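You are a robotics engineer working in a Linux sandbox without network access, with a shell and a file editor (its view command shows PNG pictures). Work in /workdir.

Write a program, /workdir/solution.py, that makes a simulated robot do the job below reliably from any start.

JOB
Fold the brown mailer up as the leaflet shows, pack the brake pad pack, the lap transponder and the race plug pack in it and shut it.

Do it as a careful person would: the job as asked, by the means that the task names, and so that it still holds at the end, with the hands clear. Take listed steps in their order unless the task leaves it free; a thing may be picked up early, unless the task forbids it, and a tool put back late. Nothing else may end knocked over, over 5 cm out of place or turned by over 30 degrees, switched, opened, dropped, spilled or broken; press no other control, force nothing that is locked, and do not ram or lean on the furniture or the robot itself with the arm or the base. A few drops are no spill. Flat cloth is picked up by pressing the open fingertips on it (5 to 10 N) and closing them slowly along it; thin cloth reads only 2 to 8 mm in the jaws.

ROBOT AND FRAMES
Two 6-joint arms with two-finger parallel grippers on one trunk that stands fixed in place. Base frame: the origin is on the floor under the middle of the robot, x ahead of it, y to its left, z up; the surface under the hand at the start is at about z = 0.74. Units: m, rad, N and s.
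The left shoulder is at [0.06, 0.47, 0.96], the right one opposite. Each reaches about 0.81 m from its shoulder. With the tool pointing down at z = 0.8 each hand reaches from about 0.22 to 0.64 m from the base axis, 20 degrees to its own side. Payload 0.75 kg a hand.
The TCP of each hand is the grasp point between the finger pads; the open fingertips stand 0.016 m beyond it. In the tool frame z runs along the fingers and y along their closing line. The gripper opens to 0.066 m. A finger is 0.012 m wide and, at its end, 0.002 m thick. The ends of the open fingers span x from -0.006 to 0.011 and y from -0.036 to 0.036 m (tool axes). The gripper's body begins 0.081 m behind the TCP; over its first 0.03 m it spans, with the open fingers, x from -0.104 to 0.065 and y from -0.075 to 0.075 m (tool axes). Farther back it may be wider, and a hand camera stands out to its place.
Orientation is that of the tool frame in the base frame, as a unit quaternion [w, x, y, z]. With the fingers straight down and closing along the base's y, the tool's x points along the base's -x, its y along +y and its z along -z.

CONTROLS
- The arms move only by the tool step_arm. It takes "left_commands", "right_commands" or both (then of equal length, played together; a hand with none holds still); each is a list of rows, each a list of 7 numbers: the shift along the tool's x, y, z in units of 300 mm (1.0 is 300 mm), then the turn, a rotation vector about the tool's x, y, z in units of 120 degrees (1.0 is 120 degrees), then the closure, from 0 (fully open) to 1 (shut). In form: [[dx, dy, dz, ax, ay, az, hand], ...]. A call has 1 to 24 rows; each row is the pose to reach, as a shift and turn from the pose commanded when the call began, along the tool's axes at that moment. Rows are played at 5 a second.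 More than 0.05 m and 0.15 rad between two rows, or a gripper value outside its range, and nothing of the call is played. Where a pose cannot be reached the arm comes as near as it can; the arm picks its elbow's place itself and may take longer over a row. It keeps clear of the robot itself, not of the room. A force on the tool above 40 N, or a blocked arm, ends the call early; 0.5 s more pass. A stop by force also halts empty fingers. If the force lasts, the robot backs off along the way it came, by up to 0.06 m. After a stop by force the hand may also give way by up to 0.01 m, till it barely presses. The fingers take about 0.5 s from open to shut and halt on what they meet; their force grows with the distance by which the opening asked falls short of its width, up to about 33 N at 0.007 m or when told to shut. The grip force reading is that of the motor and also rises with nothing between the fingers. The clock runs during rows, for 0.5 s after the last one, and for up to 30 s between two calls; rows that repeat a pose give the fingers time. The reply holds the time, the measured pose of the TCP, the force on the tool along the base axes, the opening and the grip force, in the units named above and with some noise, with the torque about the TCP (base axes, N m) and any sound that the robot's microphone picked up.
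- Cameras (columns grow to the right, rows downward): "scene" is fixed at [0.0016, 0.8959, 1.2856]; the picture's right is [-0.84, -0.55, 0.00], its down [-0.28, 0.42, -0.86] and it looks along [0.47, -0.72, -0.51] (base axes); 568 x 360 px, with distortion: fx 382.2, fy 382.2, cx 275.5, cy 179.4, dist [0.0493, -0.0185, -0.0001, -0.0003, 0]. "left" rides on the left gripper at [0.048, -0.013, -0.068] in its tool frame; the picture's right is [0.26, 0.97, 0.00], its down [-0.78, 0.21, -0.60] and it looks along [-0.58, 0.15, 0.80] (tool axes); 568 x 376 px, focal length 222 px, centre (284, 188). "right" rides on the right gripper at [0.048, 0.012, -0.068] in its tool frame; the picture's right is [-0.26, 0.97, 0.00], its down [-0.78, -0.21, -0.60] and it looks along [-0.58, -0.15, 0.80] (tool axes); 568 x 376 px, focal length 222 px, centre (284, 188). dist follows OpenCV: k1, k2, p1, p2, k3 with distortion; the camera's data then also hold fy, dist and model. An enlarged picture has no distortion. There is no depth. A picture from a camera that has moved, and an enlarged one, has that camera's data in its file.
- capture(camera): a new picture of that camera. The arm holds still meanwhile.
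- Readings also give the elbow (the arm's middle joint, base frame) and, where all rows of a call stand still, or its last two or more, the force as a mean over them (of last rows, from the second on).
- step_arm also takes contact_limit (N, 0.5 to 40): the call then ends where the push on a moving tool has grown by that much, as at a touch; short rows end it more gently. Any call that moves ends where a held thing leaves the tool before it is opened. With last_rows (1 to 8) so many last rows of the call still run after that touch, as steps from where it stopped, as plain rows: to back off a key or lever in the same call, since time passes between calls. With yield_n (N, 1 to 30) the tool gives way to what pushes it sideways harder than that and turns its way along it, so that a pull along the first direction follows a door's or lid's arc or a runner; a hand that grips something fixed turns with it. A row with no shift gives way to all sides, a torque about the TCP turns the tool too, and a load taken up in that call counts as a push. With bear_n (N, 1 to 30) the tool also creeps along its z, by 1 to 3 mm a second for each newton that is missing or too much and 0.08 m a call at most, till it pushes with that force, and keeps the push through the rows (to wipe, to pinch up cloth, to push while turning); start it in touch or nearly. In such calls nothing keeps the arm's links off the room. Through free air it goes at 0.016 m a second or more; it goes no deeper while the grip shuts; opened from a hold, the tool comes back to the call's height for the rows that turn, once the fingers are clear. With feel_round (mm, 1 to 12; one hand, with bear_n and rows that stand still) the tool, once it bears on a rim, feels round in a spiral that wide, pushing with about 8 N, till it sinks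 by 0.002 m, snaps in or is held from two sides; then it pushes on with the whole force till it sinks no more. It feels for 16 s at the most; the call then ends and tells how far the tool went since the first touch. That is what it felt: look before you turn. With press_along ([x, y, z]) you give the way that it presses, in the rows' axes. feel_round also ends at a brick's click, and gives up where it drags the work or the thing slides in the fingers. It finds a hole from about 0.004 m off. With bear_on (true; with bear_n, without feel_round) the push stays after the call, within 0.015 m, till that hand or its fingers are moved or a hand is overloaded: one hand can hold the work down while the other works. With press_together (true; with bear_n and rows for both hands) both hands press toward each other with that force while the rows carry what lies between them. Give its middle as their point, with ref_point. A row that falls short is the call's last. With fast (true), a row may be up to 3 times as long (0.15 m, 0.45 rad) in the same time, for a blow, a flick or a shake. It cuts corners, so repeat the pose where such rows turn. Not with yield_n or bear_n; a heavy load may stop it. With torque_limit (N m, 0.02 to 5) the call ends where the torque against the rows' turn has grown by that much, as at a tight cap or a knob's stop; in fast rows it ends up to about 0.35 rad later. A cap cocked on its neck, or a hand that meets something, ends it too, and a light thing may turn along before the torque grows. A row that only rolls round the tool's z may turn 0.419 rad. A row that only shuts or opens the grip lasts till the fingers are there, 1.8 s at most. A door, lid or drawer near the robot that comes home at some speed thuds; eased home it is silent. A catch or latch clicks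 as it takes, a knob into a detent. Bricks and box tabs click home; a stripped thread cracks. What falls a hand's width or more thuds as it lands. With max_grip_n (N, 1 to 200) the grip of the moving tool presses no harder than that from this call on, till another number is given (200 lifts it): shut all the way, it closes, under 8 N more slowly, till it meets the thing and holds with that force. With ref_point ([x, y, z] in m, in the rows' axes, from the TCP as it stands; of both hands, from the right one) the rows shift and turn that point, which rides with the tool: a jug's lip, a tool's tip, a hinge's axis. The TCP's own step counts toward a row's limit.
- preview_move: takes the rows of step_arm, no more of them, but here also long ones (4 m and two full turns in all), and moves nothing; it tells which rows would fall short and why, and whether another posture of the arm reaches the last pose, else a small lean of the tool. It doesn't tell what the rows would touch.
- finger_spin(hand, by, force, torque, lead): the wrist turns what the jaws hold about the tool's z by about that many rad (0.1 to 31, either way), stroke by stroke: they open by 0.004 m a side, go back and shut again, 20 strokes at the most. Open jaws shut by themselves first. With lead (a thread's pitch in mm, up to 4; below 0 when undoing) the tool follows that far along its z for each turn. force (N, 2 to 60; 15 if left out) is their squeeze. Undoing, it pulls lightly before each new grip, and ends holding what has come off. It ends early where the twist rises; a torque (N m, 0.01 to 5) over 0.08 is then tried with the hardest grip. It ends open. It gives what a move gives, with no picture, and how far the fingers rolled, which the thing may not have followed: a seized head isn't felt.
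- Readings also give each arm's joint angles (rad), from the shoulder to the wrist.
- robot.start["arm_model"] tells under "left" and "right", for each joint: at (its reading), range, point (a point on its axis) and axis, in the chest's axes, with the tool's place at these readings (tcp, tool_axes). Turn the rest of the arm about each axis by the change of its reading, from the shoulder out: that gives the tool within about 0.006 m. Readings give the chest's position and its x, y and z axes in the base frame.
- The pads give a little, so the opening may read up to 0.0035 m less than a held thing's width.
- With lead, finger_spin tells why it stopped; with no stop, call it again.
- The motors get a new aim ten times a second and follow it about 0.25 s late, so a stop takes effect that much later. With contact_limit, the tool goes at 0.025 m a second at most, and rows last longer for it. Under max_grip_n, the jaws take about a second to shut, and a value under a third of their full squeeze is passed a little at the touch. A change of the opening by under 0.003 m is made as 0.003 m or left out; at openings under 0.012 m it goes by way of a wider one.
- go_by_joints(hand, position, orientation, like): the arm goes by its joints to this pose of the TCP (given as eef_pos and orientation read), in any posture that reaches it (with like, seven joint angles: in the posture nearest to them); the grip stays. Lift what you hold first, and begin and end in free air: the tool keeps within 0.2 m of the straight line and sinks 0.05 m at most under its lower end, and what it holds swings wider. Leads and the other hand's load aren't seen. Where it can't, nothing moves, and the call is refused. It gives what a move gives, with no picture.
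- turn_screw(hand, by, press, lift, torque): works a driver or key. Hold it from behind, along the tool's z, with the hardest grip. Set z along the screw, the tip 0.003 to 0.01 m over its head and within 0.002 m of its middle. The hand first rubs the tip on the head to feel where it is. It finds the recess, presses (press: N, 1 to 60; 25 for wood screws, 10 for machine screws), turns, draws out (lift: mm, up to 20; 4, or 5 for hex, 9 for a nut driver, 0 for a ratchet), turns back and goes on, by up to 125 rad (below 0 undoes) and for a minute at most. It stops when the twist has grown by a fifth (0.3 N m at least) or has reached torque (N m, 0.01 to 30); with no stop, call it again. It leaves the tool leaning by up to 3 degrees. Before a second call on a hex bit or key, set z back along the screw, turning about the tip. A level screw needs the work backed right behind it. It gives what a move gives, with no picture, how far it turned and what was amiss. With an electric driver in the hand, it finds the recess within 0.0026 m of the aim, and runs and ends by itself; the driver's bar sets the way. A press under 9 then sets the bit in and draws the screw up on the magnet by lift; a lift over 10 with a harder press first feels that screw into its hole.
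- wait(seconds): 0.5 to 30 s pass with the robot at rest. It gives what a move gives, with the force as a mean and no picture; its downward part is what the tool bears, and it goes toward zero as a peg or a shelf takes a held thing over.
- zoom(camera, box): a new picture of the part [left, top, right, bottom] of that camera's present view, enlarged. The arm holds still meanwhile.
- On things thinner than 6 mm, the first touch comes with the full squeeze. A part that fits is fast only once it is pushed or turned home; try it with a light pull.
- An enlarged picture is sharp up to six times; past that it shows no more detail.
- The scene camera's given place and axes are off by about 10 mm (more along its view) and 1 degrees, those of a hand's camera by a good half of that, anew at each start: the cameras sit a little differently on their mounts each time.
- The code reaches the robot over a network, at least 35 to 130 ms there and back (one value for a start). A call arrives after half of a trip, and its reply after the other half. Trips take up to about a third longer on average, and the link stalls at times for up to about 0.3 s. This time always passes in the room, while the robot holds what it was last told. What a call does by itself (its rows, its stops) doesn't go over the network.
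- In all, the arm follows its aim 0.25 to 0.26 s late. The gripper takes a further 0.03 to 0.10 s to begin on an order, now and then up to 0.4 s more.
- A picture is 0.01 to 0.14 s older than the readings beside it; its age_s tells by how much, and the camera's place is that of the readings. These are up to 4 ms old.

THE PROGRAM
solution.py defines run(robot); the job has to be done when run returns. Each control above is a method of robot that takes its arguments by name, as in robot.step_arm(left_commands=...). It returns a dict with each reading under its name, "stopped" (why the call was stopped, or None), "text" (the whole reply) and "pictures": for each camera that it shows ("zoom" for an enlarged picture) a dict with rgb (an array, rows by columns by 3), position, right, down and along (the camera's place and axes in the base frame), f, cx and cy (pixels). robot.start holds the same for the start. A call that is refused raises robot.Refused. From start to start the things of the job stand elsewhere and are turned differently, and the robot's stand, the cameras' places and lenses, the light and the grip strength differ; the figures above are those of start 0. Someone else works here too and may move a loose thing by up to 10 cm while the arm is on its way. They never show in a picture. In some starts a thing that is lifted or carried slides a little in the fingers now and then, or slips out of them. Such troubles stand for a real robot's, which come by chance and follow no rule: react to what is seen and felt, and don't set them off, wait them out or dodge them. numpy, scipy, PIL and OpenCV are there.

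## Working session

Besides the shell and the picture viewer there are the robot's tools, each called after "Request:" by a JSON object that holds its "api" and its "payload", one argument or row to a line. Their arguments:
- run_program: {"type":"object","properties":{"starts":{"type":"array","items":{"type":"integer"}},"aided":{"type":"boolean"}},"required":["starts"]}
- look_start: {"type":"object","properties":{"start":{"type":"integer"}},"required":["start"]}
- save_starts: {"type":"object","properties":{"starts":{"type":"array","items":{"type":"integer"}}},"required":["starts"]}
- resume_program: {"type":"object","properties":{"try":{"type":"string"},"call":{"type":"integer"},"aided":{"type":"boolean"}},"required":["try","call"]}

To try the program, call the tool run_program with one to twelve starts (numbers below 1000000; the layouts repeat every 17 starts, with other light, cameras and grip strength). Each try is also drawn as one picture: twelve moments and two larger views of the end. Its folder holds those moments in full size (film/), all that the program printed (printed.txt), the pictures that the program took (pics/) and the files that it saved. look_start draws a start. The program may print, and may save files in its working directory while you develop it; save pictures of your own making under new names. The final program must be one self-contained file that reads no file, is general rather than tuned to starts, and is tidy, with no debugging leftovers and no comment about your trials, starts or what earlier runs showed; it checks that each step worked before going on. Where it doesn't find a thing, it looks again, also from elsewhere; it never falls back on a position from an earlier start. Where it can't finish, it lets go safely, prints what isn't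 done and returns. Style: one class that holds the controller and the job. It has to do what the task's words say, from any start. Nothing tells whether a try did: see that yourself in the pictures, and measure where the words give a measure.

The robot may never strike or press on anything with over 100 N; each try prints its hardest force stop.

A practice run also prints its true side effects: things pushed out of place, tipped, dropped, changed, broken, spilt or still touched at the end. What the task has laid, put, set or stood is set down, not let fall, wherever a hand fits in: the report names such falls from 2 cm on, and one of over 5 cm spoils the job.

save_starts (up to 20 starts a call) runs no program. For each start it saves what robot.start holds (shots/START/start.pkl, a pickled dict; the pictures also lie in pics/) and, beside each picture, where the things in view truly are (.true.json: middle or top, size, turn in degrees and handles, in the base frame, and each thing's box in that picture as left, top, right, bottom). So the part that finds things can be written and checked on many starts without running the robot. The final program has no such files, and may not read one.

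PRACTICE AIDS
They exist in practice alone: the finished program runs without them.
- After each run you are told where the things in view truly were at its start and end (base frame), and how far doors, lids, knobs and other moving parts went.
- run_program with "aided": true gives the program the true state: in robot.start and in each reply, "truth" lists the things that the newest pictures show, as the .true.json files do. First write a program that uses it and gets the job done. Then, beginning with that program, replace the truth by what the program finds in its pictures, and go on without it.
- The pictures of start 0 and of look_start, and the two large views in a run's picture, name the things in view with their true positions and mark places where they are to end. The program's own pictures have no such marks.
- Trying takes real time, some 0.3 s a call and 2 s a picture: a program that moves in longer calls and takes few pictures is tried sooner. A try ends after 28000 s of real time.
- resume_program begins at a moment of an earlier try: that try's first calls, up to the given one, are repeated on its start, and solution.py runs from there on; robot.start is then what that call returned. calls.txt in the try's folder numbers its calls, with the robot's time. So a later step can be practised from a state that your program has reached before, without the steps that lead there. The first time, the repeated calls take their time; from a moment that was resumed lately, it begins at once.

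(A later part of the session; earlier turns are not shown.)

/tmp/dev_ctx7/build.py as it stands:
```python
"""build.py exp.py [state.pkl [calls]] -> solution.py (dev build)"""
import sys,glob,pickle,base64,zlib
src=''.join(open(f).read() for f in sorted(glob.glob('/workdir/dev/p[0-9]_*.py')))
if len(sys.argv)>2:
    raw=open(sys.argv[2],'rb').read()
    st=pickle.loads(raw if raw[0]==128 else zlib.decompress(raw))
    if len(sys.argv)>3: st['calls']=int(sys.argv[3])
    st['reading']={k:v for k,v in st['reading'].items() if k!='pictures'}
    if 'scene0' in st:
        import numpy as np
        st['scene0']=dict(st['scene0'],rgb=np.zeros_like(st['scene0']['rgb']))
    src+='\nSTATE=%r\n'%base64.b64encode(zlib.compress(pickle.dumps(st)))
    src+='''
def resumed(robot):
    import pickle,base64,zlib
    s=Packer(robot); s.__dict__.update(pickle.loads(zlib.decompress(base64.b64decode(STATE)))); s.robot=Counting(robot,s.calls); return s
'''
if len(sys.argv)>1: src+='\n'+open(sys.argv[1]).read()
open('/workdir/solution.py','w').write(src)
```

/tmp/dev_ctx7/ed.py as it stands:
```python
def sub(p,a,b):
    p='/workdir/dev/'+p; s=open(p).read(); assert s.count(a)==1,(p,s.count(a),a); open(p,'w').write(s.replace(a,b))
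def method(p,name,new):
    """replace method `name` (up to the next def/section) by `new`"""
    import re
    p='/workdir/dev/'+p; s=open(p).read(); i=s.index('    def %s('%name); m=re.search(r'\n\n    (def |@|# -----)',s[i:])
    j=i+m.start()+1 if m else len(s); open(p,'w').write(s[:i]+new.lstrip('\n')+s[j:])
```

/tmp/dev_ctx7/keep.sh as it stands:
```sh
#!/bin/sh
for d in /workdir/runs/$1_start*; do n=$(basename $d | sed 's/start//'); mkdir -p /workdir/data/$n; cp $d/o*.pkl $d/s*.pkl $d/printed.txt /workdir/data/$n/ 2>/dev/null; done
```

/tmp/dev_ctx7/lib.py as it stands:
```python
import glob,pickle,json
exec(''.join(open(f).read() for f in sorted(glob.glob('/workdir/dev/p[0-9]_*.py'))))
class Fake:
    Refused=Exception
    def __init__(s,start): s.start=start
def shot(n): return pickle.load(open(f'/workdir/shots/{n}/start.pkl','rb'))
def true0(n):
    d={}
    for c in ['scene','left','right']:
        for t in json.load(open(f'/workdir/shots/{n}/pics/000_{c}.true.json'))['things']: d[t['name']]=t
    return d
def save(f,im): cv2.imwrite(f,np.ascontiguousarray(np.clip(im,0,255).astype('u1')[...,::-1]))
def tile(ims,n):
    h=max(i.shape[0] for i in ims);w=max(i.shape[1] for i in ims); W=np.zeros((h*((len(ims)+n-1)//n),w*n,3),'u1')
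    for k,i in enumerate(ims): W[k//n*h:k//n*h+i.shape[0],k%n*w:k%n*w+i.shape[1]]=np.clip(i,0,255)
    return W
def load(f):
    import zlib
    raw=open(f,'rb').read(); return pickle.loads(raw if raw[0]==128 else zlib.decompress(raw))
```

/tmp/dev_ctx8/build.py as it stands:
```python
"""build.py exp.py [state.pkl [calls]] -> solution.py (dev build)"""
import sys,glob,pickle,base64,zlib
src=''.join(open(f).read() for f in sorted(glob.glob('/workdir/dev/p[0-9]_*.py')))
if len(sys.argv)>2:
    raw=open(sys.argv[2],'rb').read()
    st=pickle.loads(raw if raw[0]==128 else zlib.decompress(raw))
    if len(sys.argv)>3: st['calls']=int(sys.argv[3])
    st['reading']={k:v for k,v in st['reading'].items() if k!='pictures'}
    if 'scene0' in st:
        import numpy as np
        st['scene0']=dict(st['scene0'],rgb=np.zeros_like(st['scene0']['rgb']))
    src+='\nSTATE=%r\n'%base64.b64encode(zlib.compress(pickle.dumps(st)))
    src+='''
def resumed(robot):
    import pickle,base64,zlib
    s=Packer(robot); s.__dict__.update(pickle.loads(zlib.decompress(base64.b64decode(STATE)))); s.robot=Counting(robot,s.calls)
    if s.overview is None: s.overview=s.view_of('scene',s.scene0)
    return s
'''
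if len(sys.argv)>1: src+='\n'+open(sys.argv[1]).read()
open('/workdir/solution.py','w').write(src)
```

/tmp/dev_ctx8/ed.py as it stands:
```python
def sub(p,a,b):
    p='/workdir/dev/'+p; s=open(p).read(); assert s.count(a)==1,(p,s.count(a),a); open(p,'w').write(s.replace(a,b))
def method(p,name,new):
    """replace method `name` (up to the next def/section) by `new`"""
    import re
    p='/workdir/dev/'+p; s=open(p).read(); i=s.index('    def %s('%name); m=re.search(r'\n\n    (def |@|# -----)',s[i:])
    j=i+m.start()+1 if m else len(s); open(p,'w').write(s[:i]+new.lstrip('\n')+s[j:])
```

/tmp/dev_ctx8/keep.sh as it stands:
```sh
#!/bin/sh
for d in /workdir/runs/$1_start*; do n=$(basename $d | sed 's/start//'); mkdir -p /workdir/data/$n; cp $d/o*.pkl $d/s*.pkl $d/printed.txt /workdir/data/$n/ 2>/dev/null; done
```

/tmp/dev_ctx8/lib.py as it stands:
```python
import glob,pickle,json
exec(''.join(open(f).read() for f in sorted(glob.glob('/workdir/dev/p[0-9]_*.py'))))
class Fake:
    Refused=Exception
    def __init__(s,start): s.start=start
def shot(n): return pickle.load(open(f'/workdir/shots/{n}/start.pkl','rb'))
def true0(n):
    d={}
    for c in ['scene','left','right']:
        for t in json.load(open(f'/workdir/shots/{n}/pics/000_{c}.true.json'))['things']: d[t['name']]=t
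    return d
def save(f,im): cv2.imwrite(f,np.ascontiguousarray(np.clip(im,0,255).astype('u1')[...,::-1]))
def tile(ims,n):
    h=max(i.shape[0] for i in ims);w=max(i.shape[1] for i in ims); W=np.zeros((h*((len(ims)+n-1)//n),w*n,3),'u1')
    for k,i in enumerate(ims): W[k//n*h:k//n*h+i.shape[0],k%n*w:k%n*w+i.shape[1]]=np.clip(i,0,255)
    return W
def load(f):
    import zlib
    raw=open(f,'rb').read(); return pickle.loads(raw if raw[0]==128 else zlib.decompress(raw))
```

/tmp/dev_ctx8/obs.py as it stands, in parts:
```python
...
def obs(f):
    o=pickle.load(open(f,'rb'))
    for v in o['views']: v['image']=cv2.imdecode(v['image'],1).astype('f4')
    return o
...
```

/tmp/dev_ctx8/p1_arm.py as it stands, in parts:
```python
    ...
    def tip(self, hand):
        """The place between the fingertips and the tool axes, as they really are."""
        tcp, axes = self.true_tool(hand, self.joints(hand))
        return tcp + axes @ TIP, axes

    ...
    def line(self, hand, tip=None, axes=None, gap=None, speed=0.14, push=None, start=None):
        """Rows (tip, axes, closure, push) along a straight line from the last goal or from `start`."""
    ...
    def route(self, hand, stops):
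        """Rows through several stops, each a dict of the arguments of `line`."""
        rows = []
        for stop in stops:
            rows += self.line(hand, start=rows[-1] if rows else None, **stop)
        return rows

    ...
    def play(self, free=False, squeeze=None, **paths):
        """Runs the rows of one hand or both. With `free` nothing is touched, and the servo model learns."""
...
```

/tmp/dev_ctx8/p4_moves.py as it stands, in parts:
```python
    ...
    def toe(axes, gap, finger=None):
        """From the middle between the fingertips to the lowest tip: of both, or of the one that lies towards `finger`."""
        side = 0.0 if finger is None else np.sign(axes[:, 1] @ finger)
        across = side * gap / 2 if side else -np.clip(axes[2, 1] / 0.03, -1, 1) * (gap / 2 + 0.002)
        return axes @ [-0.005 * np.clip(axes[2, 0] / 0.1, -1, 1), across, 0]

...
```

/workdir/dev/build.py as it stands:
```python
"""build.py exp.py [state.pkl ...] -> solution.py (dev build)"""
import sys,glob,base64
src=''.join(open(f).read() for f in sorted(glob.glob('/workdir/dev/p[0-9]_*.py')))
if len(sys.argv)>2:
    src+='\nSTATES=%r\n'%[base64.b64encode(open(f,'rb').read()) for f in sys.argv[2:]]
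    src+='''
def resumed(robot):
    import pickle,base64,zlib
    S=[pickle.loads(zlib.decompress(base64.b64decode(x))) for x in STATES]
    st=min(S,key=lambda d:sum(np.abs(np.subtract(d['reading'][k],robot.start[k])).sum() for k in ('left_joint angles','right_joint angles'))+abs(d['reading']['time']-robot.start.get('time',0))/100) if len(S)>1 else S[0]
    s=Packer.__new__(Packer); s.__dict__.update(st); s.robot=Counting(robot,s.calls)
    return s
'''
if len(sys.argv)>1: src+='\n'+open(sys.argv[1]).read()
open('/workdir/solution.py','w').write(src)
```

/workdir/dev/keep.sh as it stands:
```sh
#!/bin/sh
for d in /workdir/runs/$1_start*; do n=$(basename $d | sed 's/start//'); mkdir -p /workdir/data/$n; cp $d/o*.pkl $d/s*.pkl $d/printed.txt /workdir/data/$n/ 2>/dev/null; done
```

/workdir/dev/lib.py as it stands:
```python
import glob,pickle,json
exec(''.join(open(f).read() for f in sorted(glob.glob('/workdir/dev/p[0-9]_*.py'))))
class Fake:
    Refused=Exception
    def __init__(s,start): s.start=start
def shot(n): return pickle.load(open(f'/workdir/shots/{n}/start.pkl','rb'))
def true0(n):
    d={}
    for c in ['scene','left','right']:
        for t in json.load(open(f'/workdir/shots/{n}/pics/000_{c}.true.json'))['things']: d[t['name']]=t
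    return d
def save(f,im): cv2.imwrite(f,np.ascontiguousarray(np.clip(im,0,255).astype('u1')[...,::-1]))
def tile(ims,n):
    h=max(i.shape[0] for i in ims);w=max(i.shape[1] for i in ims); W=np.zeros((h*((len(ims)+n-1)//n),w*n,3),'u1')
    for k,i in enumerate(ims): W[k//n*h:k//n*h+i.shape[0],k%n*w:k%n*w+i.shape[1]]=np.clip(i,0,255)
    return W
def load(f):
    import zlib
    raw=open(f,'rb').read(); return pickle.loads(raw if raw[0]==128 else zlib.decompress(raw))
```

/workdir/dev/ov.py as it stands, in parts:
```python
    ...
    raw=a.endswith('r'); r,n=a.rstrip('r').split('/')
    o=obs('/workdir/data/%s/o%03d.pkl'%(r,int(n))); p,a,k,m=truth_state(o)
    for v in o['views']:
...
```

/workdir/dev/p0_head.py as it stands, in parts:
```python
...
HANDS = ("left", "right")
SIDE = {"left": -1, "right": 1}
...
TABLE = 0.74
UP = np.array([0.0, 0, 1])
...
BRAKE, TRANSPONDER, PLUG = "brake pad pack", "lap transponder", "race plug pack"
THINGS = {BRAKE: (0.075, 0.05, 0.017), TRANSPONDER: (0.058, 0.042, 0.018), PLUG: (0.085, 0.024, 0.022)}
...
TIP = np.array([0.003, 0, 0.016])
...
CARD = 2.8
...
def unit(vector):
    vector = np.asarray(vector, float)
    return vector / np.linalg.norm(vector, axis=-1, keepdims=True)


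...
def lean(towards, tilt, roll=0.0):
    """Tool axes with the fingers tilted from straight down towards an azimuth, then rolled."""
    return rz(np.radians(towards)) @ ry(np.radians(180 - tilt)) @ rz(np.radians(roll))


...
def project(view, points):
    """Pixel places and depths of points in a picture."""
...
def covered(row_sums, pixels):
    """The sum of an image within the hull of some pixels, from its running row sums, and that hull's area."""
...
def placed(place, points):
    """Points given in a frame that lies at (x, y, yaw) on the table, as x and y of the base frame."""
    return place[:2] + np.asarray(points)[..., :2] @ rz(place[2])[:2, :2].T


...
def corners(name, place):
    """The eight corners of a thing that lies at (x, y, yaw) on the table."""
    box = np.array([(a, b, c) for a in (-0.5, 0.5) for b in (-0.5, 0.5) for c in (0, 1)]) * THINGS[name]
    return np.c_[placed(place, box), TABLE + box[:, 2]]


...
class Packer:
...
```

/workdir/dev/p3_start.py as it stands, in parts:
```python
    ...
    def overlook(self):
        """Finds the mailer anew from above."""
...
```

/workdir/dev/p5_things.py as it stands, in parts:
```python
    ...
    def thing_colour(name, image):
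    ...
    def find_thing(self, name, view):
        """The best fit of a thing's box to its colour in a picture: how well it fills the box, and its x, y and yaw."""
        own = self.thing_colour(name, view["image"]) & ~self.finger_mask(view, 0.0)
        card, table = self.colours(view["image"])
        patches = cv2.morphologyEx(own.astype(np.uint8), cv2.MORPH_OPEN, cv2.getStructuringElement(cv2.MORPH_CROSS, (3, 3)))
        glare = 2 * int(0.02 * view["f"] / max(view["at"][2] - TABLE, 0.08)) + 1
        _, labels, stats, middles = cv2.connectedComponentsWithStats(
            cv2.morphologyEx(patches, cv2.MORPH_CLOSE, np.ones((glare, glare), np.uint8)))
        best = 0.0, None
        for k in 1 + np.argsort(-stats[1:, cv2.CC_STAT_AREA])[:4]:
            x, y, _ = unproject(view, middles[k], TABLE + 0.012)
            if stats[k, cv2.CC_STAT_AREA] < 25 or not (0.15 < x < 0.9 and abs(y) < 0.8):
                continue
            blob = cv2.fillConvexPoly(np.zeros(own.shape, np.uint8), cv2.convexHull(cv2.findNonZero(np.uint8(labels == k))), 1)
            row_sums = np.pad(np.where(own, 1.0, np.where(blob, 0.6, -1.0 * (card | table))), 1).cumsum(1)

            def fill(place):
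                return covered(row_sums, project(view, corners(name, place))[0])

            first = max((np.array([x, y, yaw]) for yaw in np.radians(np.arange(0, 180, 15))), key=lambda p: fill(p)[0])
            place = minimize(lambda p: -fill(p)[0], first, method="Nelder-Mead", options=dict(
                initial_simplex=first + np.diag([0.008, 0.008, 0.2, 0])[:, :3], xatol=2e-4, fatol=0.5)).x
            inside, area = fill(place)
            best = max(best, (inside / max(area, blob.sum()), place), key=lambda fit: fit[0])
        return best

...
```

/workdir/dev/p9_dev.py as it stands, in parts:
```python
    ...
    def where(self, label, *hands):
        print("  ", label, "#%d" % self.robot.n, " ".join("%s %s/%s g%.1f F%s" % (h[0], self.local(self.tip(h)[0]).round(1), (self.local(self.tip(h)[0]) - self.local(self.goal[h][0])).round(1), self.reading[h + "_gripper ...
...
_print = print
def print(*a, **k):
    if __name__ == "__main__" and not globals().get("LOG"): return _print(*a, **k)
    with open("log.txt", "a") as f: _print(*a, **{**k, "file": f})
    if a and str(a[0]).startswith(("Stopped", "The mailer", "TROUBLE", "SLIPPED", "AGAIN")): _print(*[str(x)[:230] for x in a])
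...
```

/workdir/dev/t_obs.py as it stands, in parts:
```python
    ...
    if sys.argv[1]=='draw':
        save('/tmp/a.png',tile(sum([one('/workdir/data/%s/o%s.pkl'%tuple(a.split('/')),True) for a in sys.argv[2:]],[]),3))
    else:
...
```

Request:
{"api": "resume_program", "payload": {
  "try": "057_start0",
  "call": 370,
  "aided": true
}}

```text
start 0: the program ran to its end; ended at 939 s after 156 calls; force stops 0; side effects: none; picture: runs/058_start0/film.png
truly, at the start (base frame, m): brown mailer middle [0.483, 0.195, 0.741], turned 33.0 degrees; brake pad pack middle [0.308, 0.513, 0.748], turned 66.0 degrees; brown mailer inside top [0.481, 0.198, 0.743], turned 33.0 degrees; lap transponder middle [0.477, -0.118, 0.749], turned -170.0 degrees; race plug pack middle [0.519, -0.264, 0.751], turned 111.0 degrees; brown mailer lid middle [0.393, 0.334, 0.741], turned to -0.0 degrees (shut 90.0, open 0.0); brown mailer back wall middle [0.438, 0.265, 0.741], turned to -0.0 degrees (shut 90.0, open 0.0); brown mailer left lid wing middle [0.31, 0.281, 0.741], turned to 0.0 degrees (shut 90.0, open 0.0); brown mailer tuck flap middle [0.351, 0.4, 0.741], turned to -0.0 degrees (shut 90.0, open 0.0); brown mailer left back ear middle [0.347, 0.205, 0.741], turned to 0.0 degrees (shut 90.0, open 0.0); brown mailer right lid wing middle [0.476, 0.388, 0.741], turned to 0.0 degrees (shut 90.0, open 0.0); brown mailer right back ear middle [0.53, 0.323, 0.741], turned to 0.0 degrees (shut 90.0, open 0.0); brown mailer left front ear middle [0.436, 0.067, 0.741], turned to -0.0 degrees (shut 90.0, open 0.0); brown mailer left inner wall middle [0.329, 0.096, 0.741], turned to 0.0 degrees (shut 90.0, open 0.0); brown mailer left outer wall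 middle [0.384, 0.131, 0.741], turned to -0.0 degrees (shut 90.0, open 0.0); brown mailer left wall top middle [0.356, 0.113, 0.741], turned to 0.0 degrees (shut 90.0, open 0.0)
truly, at the end (base frame, m): brown mailer middle [0.391, -0.006, 0.741], turned -89.0 degrees; brown mailer left wall top middle [0.389, 0.079, 0.801], turned to 81.9 degrees (shut 90.0, open 0.0); brown mailer right wall top middle [0.393, -0.091, 0.801], turned to 80.4 degrees (shut 90.0, open 0.0); brown mailer left outer wall middle [0.389, 0.083, 0.771], turned to 89.6 degrees (shut 90.0, open 0.0); brown mailer left lid wing middle [0.39, 0.071, 0.778], turned to 89.5 degrees (shut 90.0, open 0.0); brown mailer right outer wall middle [0.393, -0.094, 0.771], turned to 89.6 degrees (shut 90.0, open 0.0); brown mailer left inner wall middle [0.389, 0.075, 0.772], turned to 97.3 degrees (shut 90.0, open 0.0); brown mailer right lid wing middle [0.393, -0.083, 0.778], turned to 89.7 degrees (shut 90.0, open 0.0); brown mailer right inner wall middle [0.393, -0.087, 0.773], turned to 98.8 degrees (shut 90.0, open 0.0); brown mailer lid middle [0.391, -0.006, 0.799], turned to 90.2 degrees (shut 90.0, open 0.0); brown mailer tuck flap middle [0.34, -0.007, 0.772], turned to 89.4 degrees (shut 90.0, open 0.0); brown mailer front wall middle [0.337, -0.007, 0.771], turned to 89.2 degrees (shut 90.0, open 0.0); brown mailer back wall middle [0.444, -0.005, 0.771], turned to 91.1 degrees (shut 90.0, open 0.0)
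truly, parts that move: brown mailer lid turns from 90 (shut) to 0 (open) degrees: -0 at the start, -9.8 to 90.2 on the way, 90.2 at the end; brown mailer back wall turns from 90 (shut) to 0 (open) degrees: -0 at the start, -0 to 148.7 on the way, 91.1 at the end; brown mailer left lid wing turns from 90 (shut) to 0 (open) degrees: 0 at the start, -0.8 to 152.2 on the way, 89.5 at the end; brown mailer tuck flap turns from 90 (shut) to 0 (open) degrees: -0 at the start, -0.1 to 114.1 on the way, 89.4 at the end; brown mailer left back ear turns from 90 (shut) to 0 (open) degrees: 0 at the start, -29 to 159.3 on the way, 90 at the end; brown mailer right lid wing turns from 90 (shut) to 0 (open) degrees: 0 at the start, -0.9 to 152.3 on the way, 89.7 at the end; brown mailer right back ear turns from 90 (shut) to 0 (open) degrees: 0 at the start, -29 to 160.3 on the way, 89.5 at the end; brown mailer left front ear turns from 90 (shut) to 0 (open) degrees: -0 at the start, -30.4 to 159.3 on the way, 89.9 at the end
The mailer is folded, packed and shut.
```

```bash
cd /workdir; dev/keep.sh 058; cut -c1-170 runs/058_start0/log.txt
```

```text
['stopped', 'text', 'time', 'left_eef_pos', 'left_orientation', 'left_force', 'left_ft_torque', 'left_gripper_width', 'left_finger_force', 'left_joint angles', 'left_elbo
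[obs t=675 #377] q0.99 moved [ 7. -1.  0.]  | 
pick brake pad pack left 0.66 [-0.05   0.06   0.047]
pick brake pad pack left 0.77 [-0.006 -0.016 -0.103]
   lifted #393 l [-560.4 -128.4   26.9]/[-0.4  1.4 -0.6] g49.8 F[ 1. -2. -9.]
   in hand 0.92 [-0.001  0.     1.616]
   down #401 l [-38.7   5.1  17.9]/[-0.2  0.5  2.4] g49.8 F[-1. -1.  6.]
    packed brake [-41.   4.  11.] -89 t0;
   locate brake pad pack 0.77 [0.387 0.041 0.012]
[obs t=724 #412] q0.97 moved [ 0. -0. -0.]  | 
pick lap transponder right 0.87 [0.002 0.001 0.006]
   lifted #419 r [318.9  44.7  25.4]/[ 0.2 -1.4 -3.1] g41.4 F[-3. 10. -7.]
   in hand 0.71 [ 0.    -0.001  1.601]
   down #427 r [41.3  3.3 15.8]/[-1.  -0.1  0.3] g41.4 F[10. -5.  3.]
    packed brake [-41.   4.  11.] -89 t0; lap t [42.  5. 12.] 91 t0;
   locate lap transponder 0.73 [ 0.386 -0.043 -0.001]
[obs t=760 #438] q0.96 moved [ 0. -0. -0.]  | 
pick race plug pack right 0.61 [-0.002  0.003  0.002]
   lifted #445 r [281.  162.7  27.2]/[-0.1 -0.6 -5.3] g23.2 F[-0.  1. -8.]
   in hand 0.72 [ 0.011 -0.001  1.522]
   down #453 r [ 3.  -6.5 15.4]/[-1.   0.5  1.1] g23.2 F[ 8. -4.  4.]
    packed brake [-42.   4.  11.] -89 t0; lap t [44.  5. 12.] 93 t0; race  [ 3. -6. 14.] 90 t0;
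   locate race plug pack 0.75 [ 0.376 -0.004  0.019]
[obs t=798 #464] q0.96 moved [-0.  0. -0.]  | 
[obs t=829 #476] q0.93 moved [ 3. -2. -0.] lid=4 LW=48 RW=50 | 
[wings over t=849 #480] l [-50.  52. 124.]/[-4.   7.5  1.1] r [ 51.  52. 123.]/[5.  7.7 0.1]
[obs t=856 #486] q0.95 moved [3. 0. 1.] lid=5 LW=92(90) RW=91 | 
[obs t=864 #491] q0.94 moved [ 0. -0. -0.] lid=5 tuck=-1 | l [-92. -24.  58.]/[-4.2 -2.1 -6. ]
[105 t=881 #495] l [-92. -24.  58.]/[-4.5 -1.6 -6.2]
[obs t=886 #501] q0.95 moved [ 2. -1.  1.] lid=1 tuck=57 | l [-92. -24.  58.]/[-4.4 -1.6 -6.2]
[lid 62 t=900 #504] l [-93. -24.  58.]/[-4.2 -1.1 -6.3] r [ 14. -22. 103.]/[ 1.7  1.9 -2.3]
[obs t=904 #509] q0.93 moved [ 0. -1. -0.] lid=31 tuck=58 | l [-93. -24.  58.]/[-3.9 -1.3 -6.4]
[62 t=915 #512] l [-93. -25.  58.]/[-3.7 -1.3 -6.2] r [  4. -29.  86.]/[ 0.3  0.  -0.7]
   pressed #515 r [  4.6 -45.6  62.7]/[ 1.2  0.1 -3.7] g49.0 F[ 7. -6.  4.]
[obs t=930 #519] q0.98 moved [-0. -0.  0.] back=92 lid=89 tuck=85(89) | l [-93. -24.  58.]/[-3.6 -1.  -6.4]
[obs t=939 #526] q0.97 moved [-0.  1. -0.] lid=90 | l [-197.  -47.  163.]/[-2.3 -1.8 -6.9]
The mailer is folded, packed and shut.
```

View /workdir/runs/058_start0/film.png

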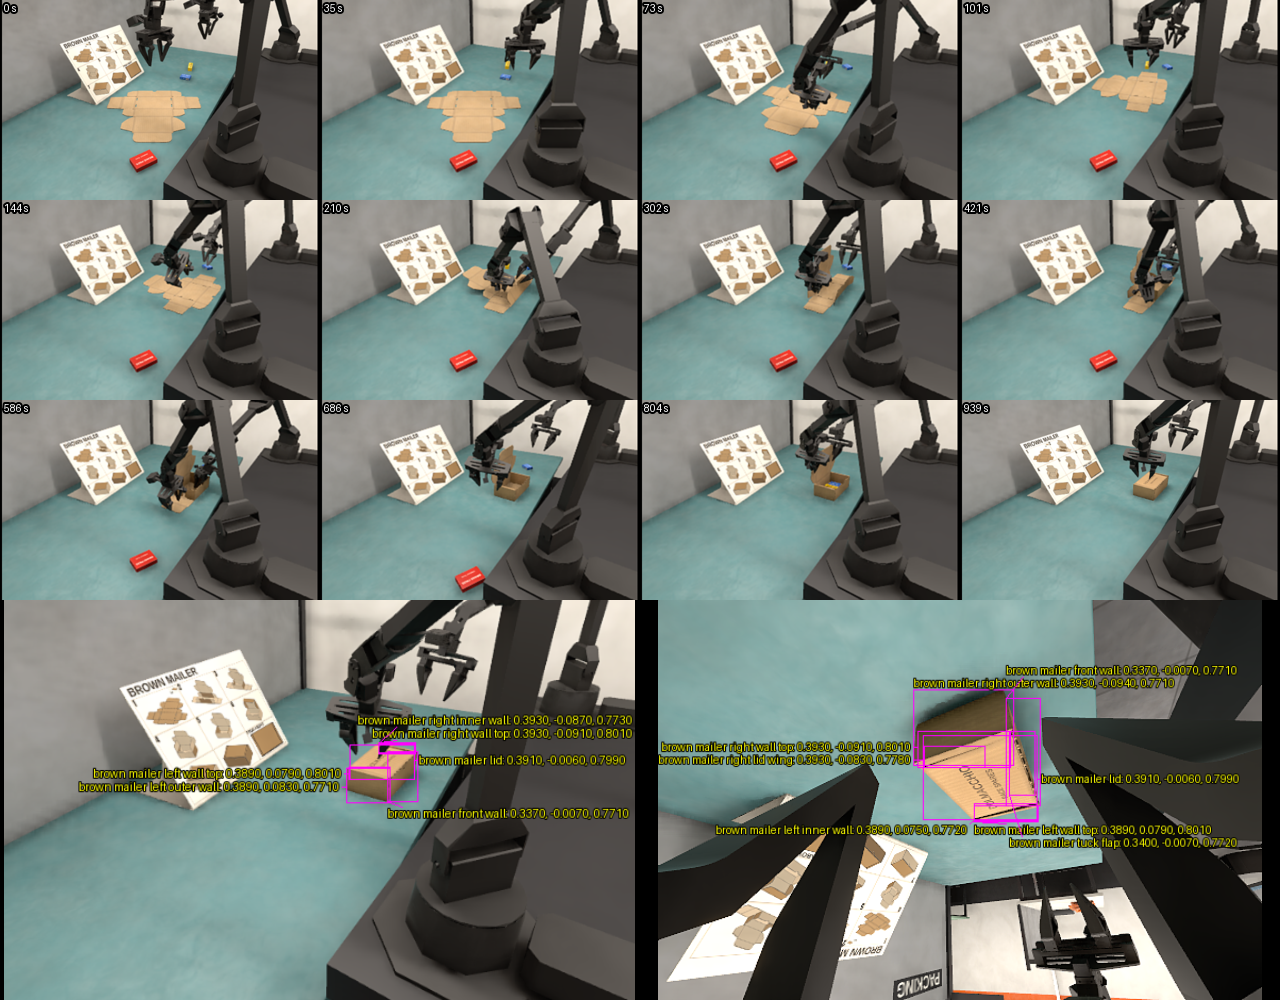

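```bash
cd /workdir; cat dev/t_things.py; cat > dev/g7.py <<'EOF'
def slide(s,d,force,step,axes,gap,ff=0.4):
    pts={'left':np.array([-.185,0]),'right':np.array([.185,0])}
    piv=placed(s.place,pts['left']); yaws=s.place[2]+np.linspace(0,d/.37,int(abs(d)/step)+2)
    way=np.array([[*placed(np.r_[piv,y],-pts['left']),y] for y in yaws]); T={}
    for h in HANDS:
        tr=np.array([placed(p,pts[h]) for p in way]); T[h]=np.c_[tr,np.full(len(tr),TABLE+CARD/1000)]-s.toe(axes[h],gap)
    s.play(free=True,**{h:s.line(h,T[h][0]+.05*UP,axes[h],gap) for h in HANDS})
    s.play(**{h:s.route(h,[dict(tip=T[h][0]+.008*UP),dict(tip=T[h][0],speed=.03),dict(push=-force[h]*UP)]+[dict(tip=b,push=force[h]*(ff*(h=='right')*unit(b-a+1e-12)-UP)) for a,b in zip(T[h],T[h][1:])]+[dict(push=-force[h]*UP)]) for h in HANDS})
    lag=(s.tip('right')[0]-s.goal['right'][0])*1000; F=s.reading['right_force']
    s.play(**{h:s.route(h,[dict(),dict(tip=T[h][-1]+.07*UP,speed=.08)]) for h in HANDS})
    s.place=way[-1]; s.overlook()
    _print('  d',d,'lag',lag.round(0),'F',F,'miss',*[((placed(s.place,pts[h])-placed(way[-1],pts[h]))*1000).round(0) for h in HANDS])
def run(robot):
    s=resumed(robot); A={h:lean(SIDE[h]*90,28) for h in HANDS}; B={h:lean(SIDE[h]*90,28,SIDE[h]*90) for h in HANDS}; C={h:lean(SIDE[h]*90,3) for h in HANDS}
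    for name,f,step,ax,gap in (('base',(10,10),.007,A,.012),('light pivot',(4,10),.007,A,.012),('fast',(4,10),.018,A,.012),('rolled',(4,10),.007,B,.03),('upright',(4,10),.007,C,.012),('hard',(4,20),.007,A,.012)):
        _print(name)
        for d in (-.06,.06): slide(s,d,dict(zip(HANDS,f)),step,ax,gap)
EOF
python3 dev/build.py dev/g7.py runs/057_start0/s117.pkl
```

```text
exec(open('/workdir/dev/obs.py').read())
cv2.setNumThreads(1)
def one(f):
    o=pickle.load(open(f,'rb')); out=[]
    if not o['label'].startswith(('pick','packed','over','survey','held')): return out
    o=obs(f); s=Packer(Fake(shot(0))); g=o['gauge'] if o['gauge'] is not None else np.zeros(3)
    for n in THINGS:
        t=o['truth'].get(n)
        if not t: continue
        for v in o['views']:
            c=np.array(t['centre'])+[*g[:2],0]; px,d=project(v,corners(n,np.r_[c[:2],np.radians(t['yaw'])])+[0,0,c[2]-.75]); kind=o['label'][:6]+v['camera'][0].replace('l','h').replace('r','h')
            if d.min()<.02 or px.min()<0 or (px>v['image'].shape[1::-1]).any(): continue
            if o['label'] in ('over','held'):
                if abs(v['gap']-THINGS[n][1])>.004: continue
                tcp,tool=v['tool']; tip=tcp+tool@TIP; A=lean(0,23,180); t0=np.array([.4,0,TABLE+THINGS[n][2]-.0095]); M=A@tool.T
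                v=dict(v,at=t0+M@(v['at']-tip),axes=M@v['axes'],tool=(t0-A@TIP,A)); c=t0+M@(c-tip); yaw=0
            else:
                yaw=np.radians(t['yaw'])
                if s.finger_mask(v,0)[tuple(px[:,::-1].astype(int).T)].sum()>2: continue
            fill,p=s.find_thing(n,v)
            out.append((kind,n,fill,99 if p is None else np.linalg.norm(p[:2]-c[:2])*1000,99 if p is None else abs(np.degrees(wrap(2*(p[2]-yaw))/2)),f[14:]))
    return out
from multiprocessing import Pool
R=sum(Pool(2).map(one,sorted(glob.glob('/workdir/data/*/o*.pkl'))),[])
for kind in sorted({r[0] for r in R}):
    for n in THINGS:
        a=np.array([r[2:5] for r in R if r[:2]==(kind,n)])
        if len(a):
            ok=a[:,0]>.6; print(kind,n[:4],len(a),'found',ok.sum(),'fill',np.percentile(a[:,0],[0,20,50]).round(2),'err',ok.any() and (np.percentile(a[ok,1],[50,90,100]).round(1),np.percentile(a[ok,2],[90,100]).round(1)))
```

Request:
{"api": "resume_program", "payload": {
  "try": "057_start0",
  "call": 117,
  "aided": true
}}

```text
start 0: the program ran to its end; ended at 277 s after 84 calls; force stops 0; side effects: none; picture: runs/059_start0/film.png
truly, at the start (base frame, m): brown mailer middle [0.483, 0.195, 0.741], turned 33.0 degrees; brake pad pack middle [0.308, 0.513, 0.748], turned 66.0 degrees; brown mailer inside top [0.481, 0.198, 0.743], turned 33.0 degrees; lap transponder middle [0.477, -0.118, 0.749], turned -170.0 degrees; race plug pack middle [0.519, -0.264, 0.751], turned 111.0 degrees; brown mailer lid middle [0.393, 0.334, 0.741], turned to -0.0 degrees (shut 90.0, open 0.0); brown mailer back wall middle [0.438, 0.265, 0.741], turned to -0.0 degrees (shut 90.0, open 0.0); brown mailer left lid wing middle [0.31, 0.281, 0.741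], turned to 0.0 degrees (shut 90.0, open 0.0); brown mailer tuck flap middle [0.351, 0.4, 0.741], turned to -0.0 degrees (shut 90.0, open 0.0); brown mailer left back ear middle [0.347, 0.205, 0.741], turned to 0.0 degrees (shut 90.0, open 0.0); brown mailer right lid wing middle [0.476, 0.388, 0.741], turned to 0.0 degrees (shut 90.0, open 0.0); brown mailer right back ear middle [0.53, 0.323, 0.741], turned to 0.0 degrees (shut 90.0, open 0.0); brown mailer left front ear middle [0.436, 0.067, 0.741], turned to -0.0 degrees (shut 90.0, open 0.0); brown mailer left inner wall middle [0.329, 0.096, 0.741], turned to 0.0 degrees (shut 90.0, open 0.0); brown mailer left outer wall middle [0.384, 0.131, 0.741], turned to -0.0 degrees (shut 90.0, open 0.0); brown mailer left wall top middle [0.356, 0.113, 0.741], turned to 0.0 degrees (shut 90.0, open 0.0)
truly, at the end (base frame, m): brown mailer middle [0.41, 0.007, 0.742], turned -84.0 degrees; brake pad pack middle [0.308, 0.513, 0.748], turned 66.0 degrees; brown mailer inside top [0.414, 0.008, 0.743], turned -84.0 degrees; lap transponder middle [0.431, -0.322, 0.749], turned 149.0 degrees; race plug pack middle [0.548, -0.283, 0.751], turned 112.0 degrees; brown mailer left wall top middle [0.393, 0.157, 0.742], turned to -0.0 degrees (shut 90.0, open 0.0); brown mailer left inner wall middle [0.39, 0.189, 0.742], turned to 0.0 degrees (shut 90.0, open 0.0); brown mailer left outer wall middle [0.397, 0.125, 0.742], turned to 0.0 degrees (shut 90.0, open 0.0); brown mailer right wall top middle [0.426, -0.143, 0.742], turned to -0.1 degrees (shut 90.0, open 0.0); brown mailer right front ear middle [0.34, -0.11, 0.742], turned to 0.0 degrees (shut 90.0, open 0.0); brown mailer right inner wall middle [0.43, -0.175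, 0.742], turned to 0.1 degrees (shut 90.0, open 0.0); brown mailer left front ear middle [0.316, 0.106, 0.742], turned to 0.0 degrees (shut 90.0, open 0.0); brown mailer right outer wall middle [0.423, -0.11, 0.742], turned to 0.0 degrees (shut 90.0, open 0.0); brown mailer left back ear middle [0.48, 0.124, 0.742], turned to 0.0 degrees (shut 90.0, open 0.0); brown mailer right back ear middle [0.503, -0.092, 0.742], turned to 0.0 degrees (shut 90.0, open 0.0); brown mailer front wall middle [0.327, -0.002, 0.742], turned to 0.0 degrees (shut 90.0, open 0.0)
truly, parts that move: brown mailer lid turns from 90 (shut) to 0 (open) degrees: -0 at the start, -0 to -0 on the way, -0 at the end; brown mailer back wall turns from 90 (shut) to 0 (open) degrees: -0 at the start, -0 to -0 on the way, -0 at the end; brown mailer left lid wing turns from 90 (shut) to 0 (open) degrees: 0 at the start, 0 to 0 on the way, 0 at the end; brown mailer tuck flap turns from 90 (shut) to 0 (open) degrees: -0 at the start, -0 to -0 on the way, 0 at the end; brown mailer left back ear turns from 90 (shut) to 0 (open) degrees: 0 at the start, 0 to 0 on the way, 0 at the end; brown mailer right lid wing turns from 90 (shut) to 0 (open) degrees: 0 at the start, 0 to 0 on the way, 0 at the end; brown mailer right back ear turns from 90 (shut) to 0 (open) degrees: 0 at the start, 0 to 0 on the way, 0 at the end; brown mailer left front ear turns from 90 (shut) to 0 (open) degrees: -0 at the start, -0 to -0 on the way, 0 at the end
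base
  d -0.06 lag [ 3. -5. -0.] F [6.9, 1.3, 1.0] miss [-0.  0.] [29. -3.]
  d 0.06 lag [-3.  1. -1.] F [-7.6, -4.4, 14.8] miss [3. 1.] [-17.  -0.]
light pivot
  d -0.06 lag [ 5. -5. -0.] F [7.6, 0.2, 2.2] miss [0. 0.] [21. -2.]
  d 0.06 lag [-3.  1. -0.] F [-10.2, -5.4, 16.2] miss [1. 2.] [-15.   1.]
fast
  d -0.06 lag [ 4. -5. -0.] F [7.2, 0.5, 3.5] miss [ 0. -0.] [30. -2.]
  d 0.06 lag [-4. -1. -1.] F [-10.2, -5.9, 14.9] miss [ 3. -0.] [-15.  -2.]
rolled
  d -0.06 lag [ 2. -4. -1.] F [6.8, 2.2, 0.3] miss [0. 0.] [16. -0.]
  d 0.06 lag [-1. -2. -2.] F [-6.7, -4.7, 14.9] miss [4. 2.] [-10.   1.]
upright
  d -0.06 lag [ 3. -3. -1.] F [7.3, 3.8, 3.3] miss [-1.  1.] [25. -0.]
  d 0.06 lag [-3. -0. -1.] F [-10.5, -7.2, 14.0] miss [1. 1.] [-18.  -2.]
hard
  d -0.06 lag [ 3. -4. -0.] F [7.2, 1.7, 9.1] miss [ 0. -0.] [18. -1.]
  d 0.06 lag [-3. -2. -1.] F [-11.0, -8.1, 26.9] miss [2. 2.] [-13.  -0.]
```

```bash
cd /workdir; cat dev/obs.py; cat > dev/v_things.py <<'EOF'
"""v_things.py NAME file..."""
import sys
exec(open('/workdir/dev/obs.py').read())
n={'b':BRAKE,'t':TRANSPONDER,'p':PLUG}[sys.argv[1]]; ims=[]; s=Packer(Fake(shot(0)))
for f in sys.argv[2:]:
    d,k=f.split('/'); o=obs('/workdir/data/%s/o%03d.pkl'%(d,int(k))); v=o['views'][0]
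    if o['label']=='held':
        tcp,tool=v['tool']; A=lean(0,23,180); t0=np.array([.4,0,TABLE+THINGS[n][2]-.0095]); M=A@tool.T
        v=dict(v,at=t0-A@TIP+M@(v['at']-tcp),axes=M@v['axes'],tool=(t0-A@TIP,A))
    fill,p=s.find_thing(n,v); im=np.clip(v['image'],0,255).astype('u1').copy(); m=im.copy(); m[s.thing_colour(n,v['image'])]=(255,0,255)
    if p is not None:
        px=project(v,corners(n,p))[0]; cv2.polylines(m,[cv2.convexHull(px.astype('i4'))],True,(0,0,255))
    cv2.putText(im,'%s %.2f'%(f,fill),(165,75),0,.5,(255,0,0)); ims+=[np.vstack([im[60:330,160:410],m[60:330,160:410]])]
save('/tmp/a.png',tile(ims,5))
EOF
for d in 057_0 057_4 058_0; do for f in data/$d/o*.pkl; do python3 - $f <<'EOF'
import pickle,sys
o=pickle.load(open(sys.argv[1],'rb'))
if o['label'] in('pick','held'): print(sys.argv[1],o['label'],end='; ')
EOF
done; done 2>&1 | sed 's/data\///g'
```

```text
exec(open('/workdir/dev/lib.py').read())
def obs(f):
    o=pickle.load(open(f,'rb'))
    for v in o['views']: v['image']=cv2.imdecode(v['image'],1).astype('f4')
    return o
def key(n): return n.replace(" wall", "").replace("lid wing", "wing").replace(" flap", "")
def truth_state(o):
    d=o['truth']; ang=dict(o['angles']); known=set()
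    for n,t in d.items():
        if 'now' in t and key(n) in ang: ang[key(n)]=t['now']; known.add(key(n))
    m=d.get('brown mailer')
    place=np.r_[m['centre'][:2],np.radians(m['yaw'])]+o['gauge'] if m else o['place']
    return place,ang,known,m
def wire(im,view,place,angles,base='floor',col=(0,255,0),k=1):
    F=panel_frames(angles,base); R=rz(place[2]); o=np.r_[place[:2],TABLE]
    for n,(sh,ax) in F.items():
        p=np.c_[np.array(PANELS[n][3],float),np.full(len(PANELS[n][3]),CARD/2)]
        w=o+(sh+p@ax.T)@R.T/1000
        for a,b in zip(w,np.roll(w,-1,0)):
            px,d=project(view,np.linspace(a,b,12))
            for q,e in zip(px,d):
                if e>.02 and abs(q).max()<3000: cv2.circle(im,(int(q[0]*k*16-8),int(q[1]*k*16-8)),10,col,-1,cv2.LINE_AA,4)
def bright(im): return np.ascontiguousarray((255*(np.clip(im,0,255)/255.)**.8).astype('u1'))
057_0/o023.pkl pick; 057_0/o036.pkl pick; 057_4/o023.pkl pick; 057_4/o035.pkl pick; 057_4/o046.pkl pick; 058_0/o382.pkl pick; 058_0/o390.pkl pick; 058_0/o400.pkl held; 058_0/o416.pkl pick; 058_0/o426.pkl held; 058_0/o442.pkl pick; 058_0/o452.pkl held; 
```

```bash
cd /workdir; python3 dev/v_things.py p 057_0/23 057_4/35 057_4/46 058_0/442 058_0/452
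```

```text
(no output)
```

View /tmp/a.png

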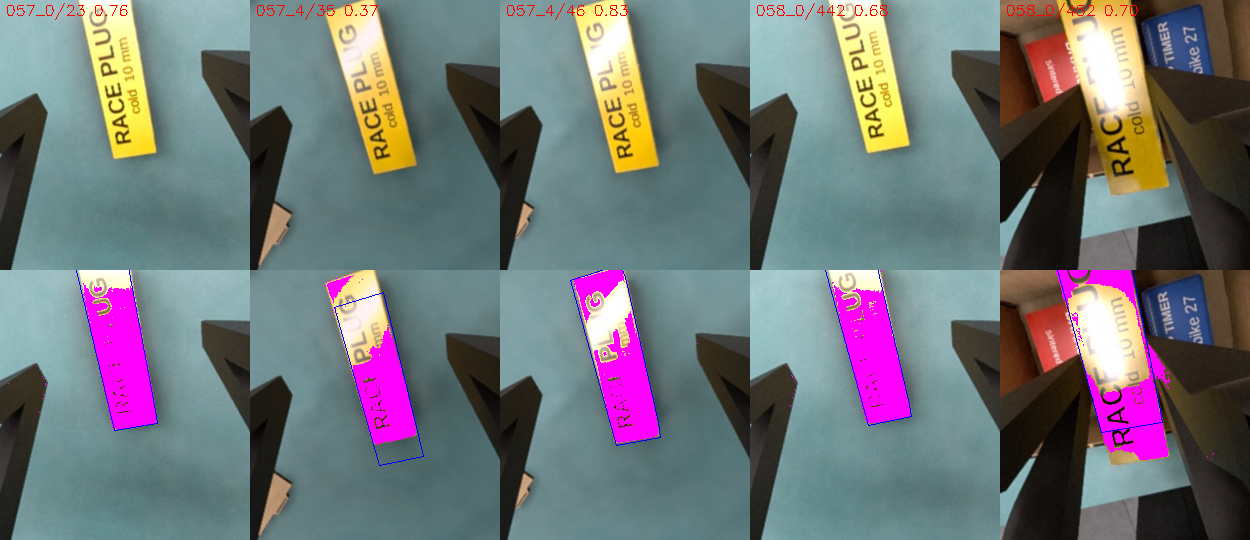

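```bash
cd /workdir; sed -i 's/ims+=\[np.vstack(\[im\[60:330,160:410\],m\[60:330,160:410\]\])\]/ims+=[np.vstack([im[:300,150:410],m[:300,150:410]])]/; s/(165,75)/(155,290)/' dev/v_things.py; python3 dev/v_things.py p 058_0/442 058_0/452; cp /tmp/a.png /tmp/p.png; python3 dev/v_things.py t 058_0/416 058_0/426; cp /tmp/a.png /tmp/t.png;  python3 dev/v_things.py b 058_0/390; python3 -c "
import cv2,numpy as np
cv2.imwrite('/tmp/a.png',np.hstack([cv2.imread('/tmp/p.png')[:,:520],cv2.imread('/tmp/t.png')[:,:520],cv2.imread('/tmp/a.png')[:,:260]]))"
```

```text
(no output)
```

View /tmp/a.png

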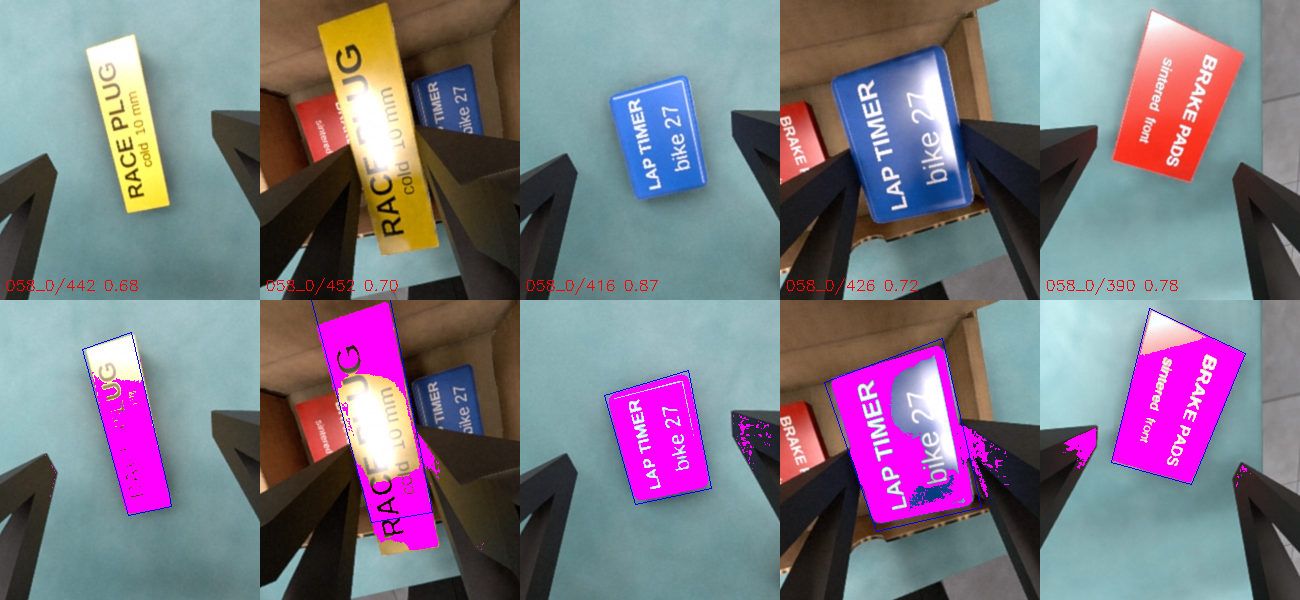

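```bash
cd /workdir; export OMP_NUM_THREADS=1 OPENBLAS_NUM_THREADS=1; python3 dev/t_things.py | grep -E "^(held|pick|pack|over|surveyh)" ; cat > /tmp/e1.py <<'EOF'
exec(open('/workdir/dev/ed.py').read())
sub('p5_things.py','''            row_sums = np.pad(np.where(own, 1.0, np.where(blob, 0.6, -1.0 * (card | table))), 1).cumsum(1)

            def fill(place):
                return covered(row_sums, project(view, corners(name, place))[0])
''','''            glare = light > np.median(light[own & (blob > 0)])
            row_sums = np.pad(np.select([own, blob > 0, table, glare, card], [1, 0.6, -1, 0.3, -1]) + 0.3, 1).cumsum(1)

            def fill(place):
                inside, area = covered(row_sums, project(view, corners(name, place))[0])
                return inside - 0.3 * area, area
''')
sub('p5_things.py','''        glare = 2 * int(''','''        light, bridge = view["image"].max(-1), 2 * int(''')
sub('p5_things.py','np.ones((glare, glare)','np.ones((bridge, bridge)')
EOF
python3 /tmp/e1.py; echo; python3 dev/t_things.py | grep -E "^(held|pick|pack|over|surveyh)"; python3 dev/v_things.py p 057_0/23 057_4/35 057_4/46 058_0/442 058_0/452
```

```text
heldh brak 1 found 1 fill [0.87 0.87 0.87] err (array([0.4, 0.4, 0.4]), array([1.1, 1.1]))
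heldh lap  1 found 1 fill [0.72 0.72 0.72] err (array([2.8, 2.8, 2.8]), array([2.4, 2.4]))
overh brak 4 found 4 fill [0.79 0.79 0.82] err (array([1.9, 2.8, 2.9]), array([2.8, 3.6]))
overh lap  4 found 4 fill [0.71 0.72 0.72] err (array([0.8, 2.2, 2.7]), array([3.2, 4.2]))
overh race 4 found 4 fill [0.67 0.77 0.84] err (array([0.7, 5.7, 7.6]), array([1.2, 1.6]))
packedh brak 21 found 19 fill [0.54 0.79 0.84] err (array([1.4, 1.9, 2.7]), array([1.5, 2.2]))
packedh lap  13 found 10 fill [0.14 0.6  0.7 ] err (array([0.7, 1.7, 2.2]), array([2. , 2.9]))
packedh race 5 found 4 fill [0.57 0.67 0.74] err (array([4.5, 7.1, 7.1]), array([0.9, 1. ]))
pickh brak 11 found 11 fill [0.78 0.85 0.91] err (array([2.4, 4.6, 6.4]), array([1.1, 1.2]))
pickh lap  8 found 8 fill [0.79 0.81 0.84] err (array([0.7, 1.5, 2.3]), array([0.8, 0.9]))
pickh race 12 found 11 fill [0.37 0.73 0.79] err (array([0.9, 1.6, 2.6]), array([1.6, 1.9]))
surveyh brak 68 found 60 fill [0.2  0.74 0.84] err (array([ 5.8,  8.1, 19.1]), array([ 4.3, 86.4]))
surveyh lap  62 found 56 fill [0.41 0.66 0.77] err (array([2.4, 5.3, 6.1]), array([30.6, 90. ]))
surveyh race 66 found 59 fill [0.32 0.67 0.87] err (array([ 2.8,  9.2, 14.3]), array([3., 5.]))

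heldh brak 1 found 1 fill [0.87 0.87 0.87] err (array([0.4, 0.4, 0.4]), array([1.2, 1.2]))
heldh lap  1 found 1 fill [0.71 0.71 0.71] err (array([2.3, 2.3, 2.3]), array([1.2, 1.2]))
overh brak 4 found 4 fill [0.79 0.79 0.82] err (array([1.6, 2.9, 3.2]), array([1.8, 2.3]))
overh lap  4 found 4 fill [0.71 0.71 0.71] err (array([1.1, 1.6, 1.7]), array([2.5, 2.9]))
overh race 4 found 4 fill [0.68 0.77 0.84] err (array([1.5, 4.2, 5.2]), array([1.3, 1.6]))
packedh brak 21 found 21 fill [0.65 0.83 0.84] err (array([1.3, 2.1, 4.5]), array([1.2, 2.1]))
packedh lap  13 found 12 fill [0.38 0.66 0.71] err (array([0.7, 1.9, 2.1]), array([2.3, 2.8]))
packedh race 5 found 4 fill [0.57 0.67 0.74] err (array([4.6, 7.4, 7.5]), array([0.3, 0.4]))
pickh brak 11 found 11 fill [0.82 0.85 0.94] err (array([2.3, 4.6, 6.4]), array([1.2, 1.7]))
pickh lap  8 found 8 fill [0.79 0.81 0.84] err (array([0.8, 1.6, 2.3]), array([0.5, 0.5]))
pickh race 12 found 12 fill [0.63 0.74 0.81] err (array([1. , 2.5, 3.6]), array([1.5, 1.6]))
surveyh brak 68 found 67 fill [0.41 0.76 0.87] err (array([ 5. ,  8.4, 19.2]), array([ 9.2, 86.4]))
surveyh lap  62 found 57 fill [0.41 0.68 0.77] err (array([2.3, 5.6, 8.5]), array([30.5, 90. ]))
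surveyh race 66 found 63 fill [0.51 0.8  0.87] err (array([2.8, 6. , 8.8]), array([ 3.1, 21.6]))
```

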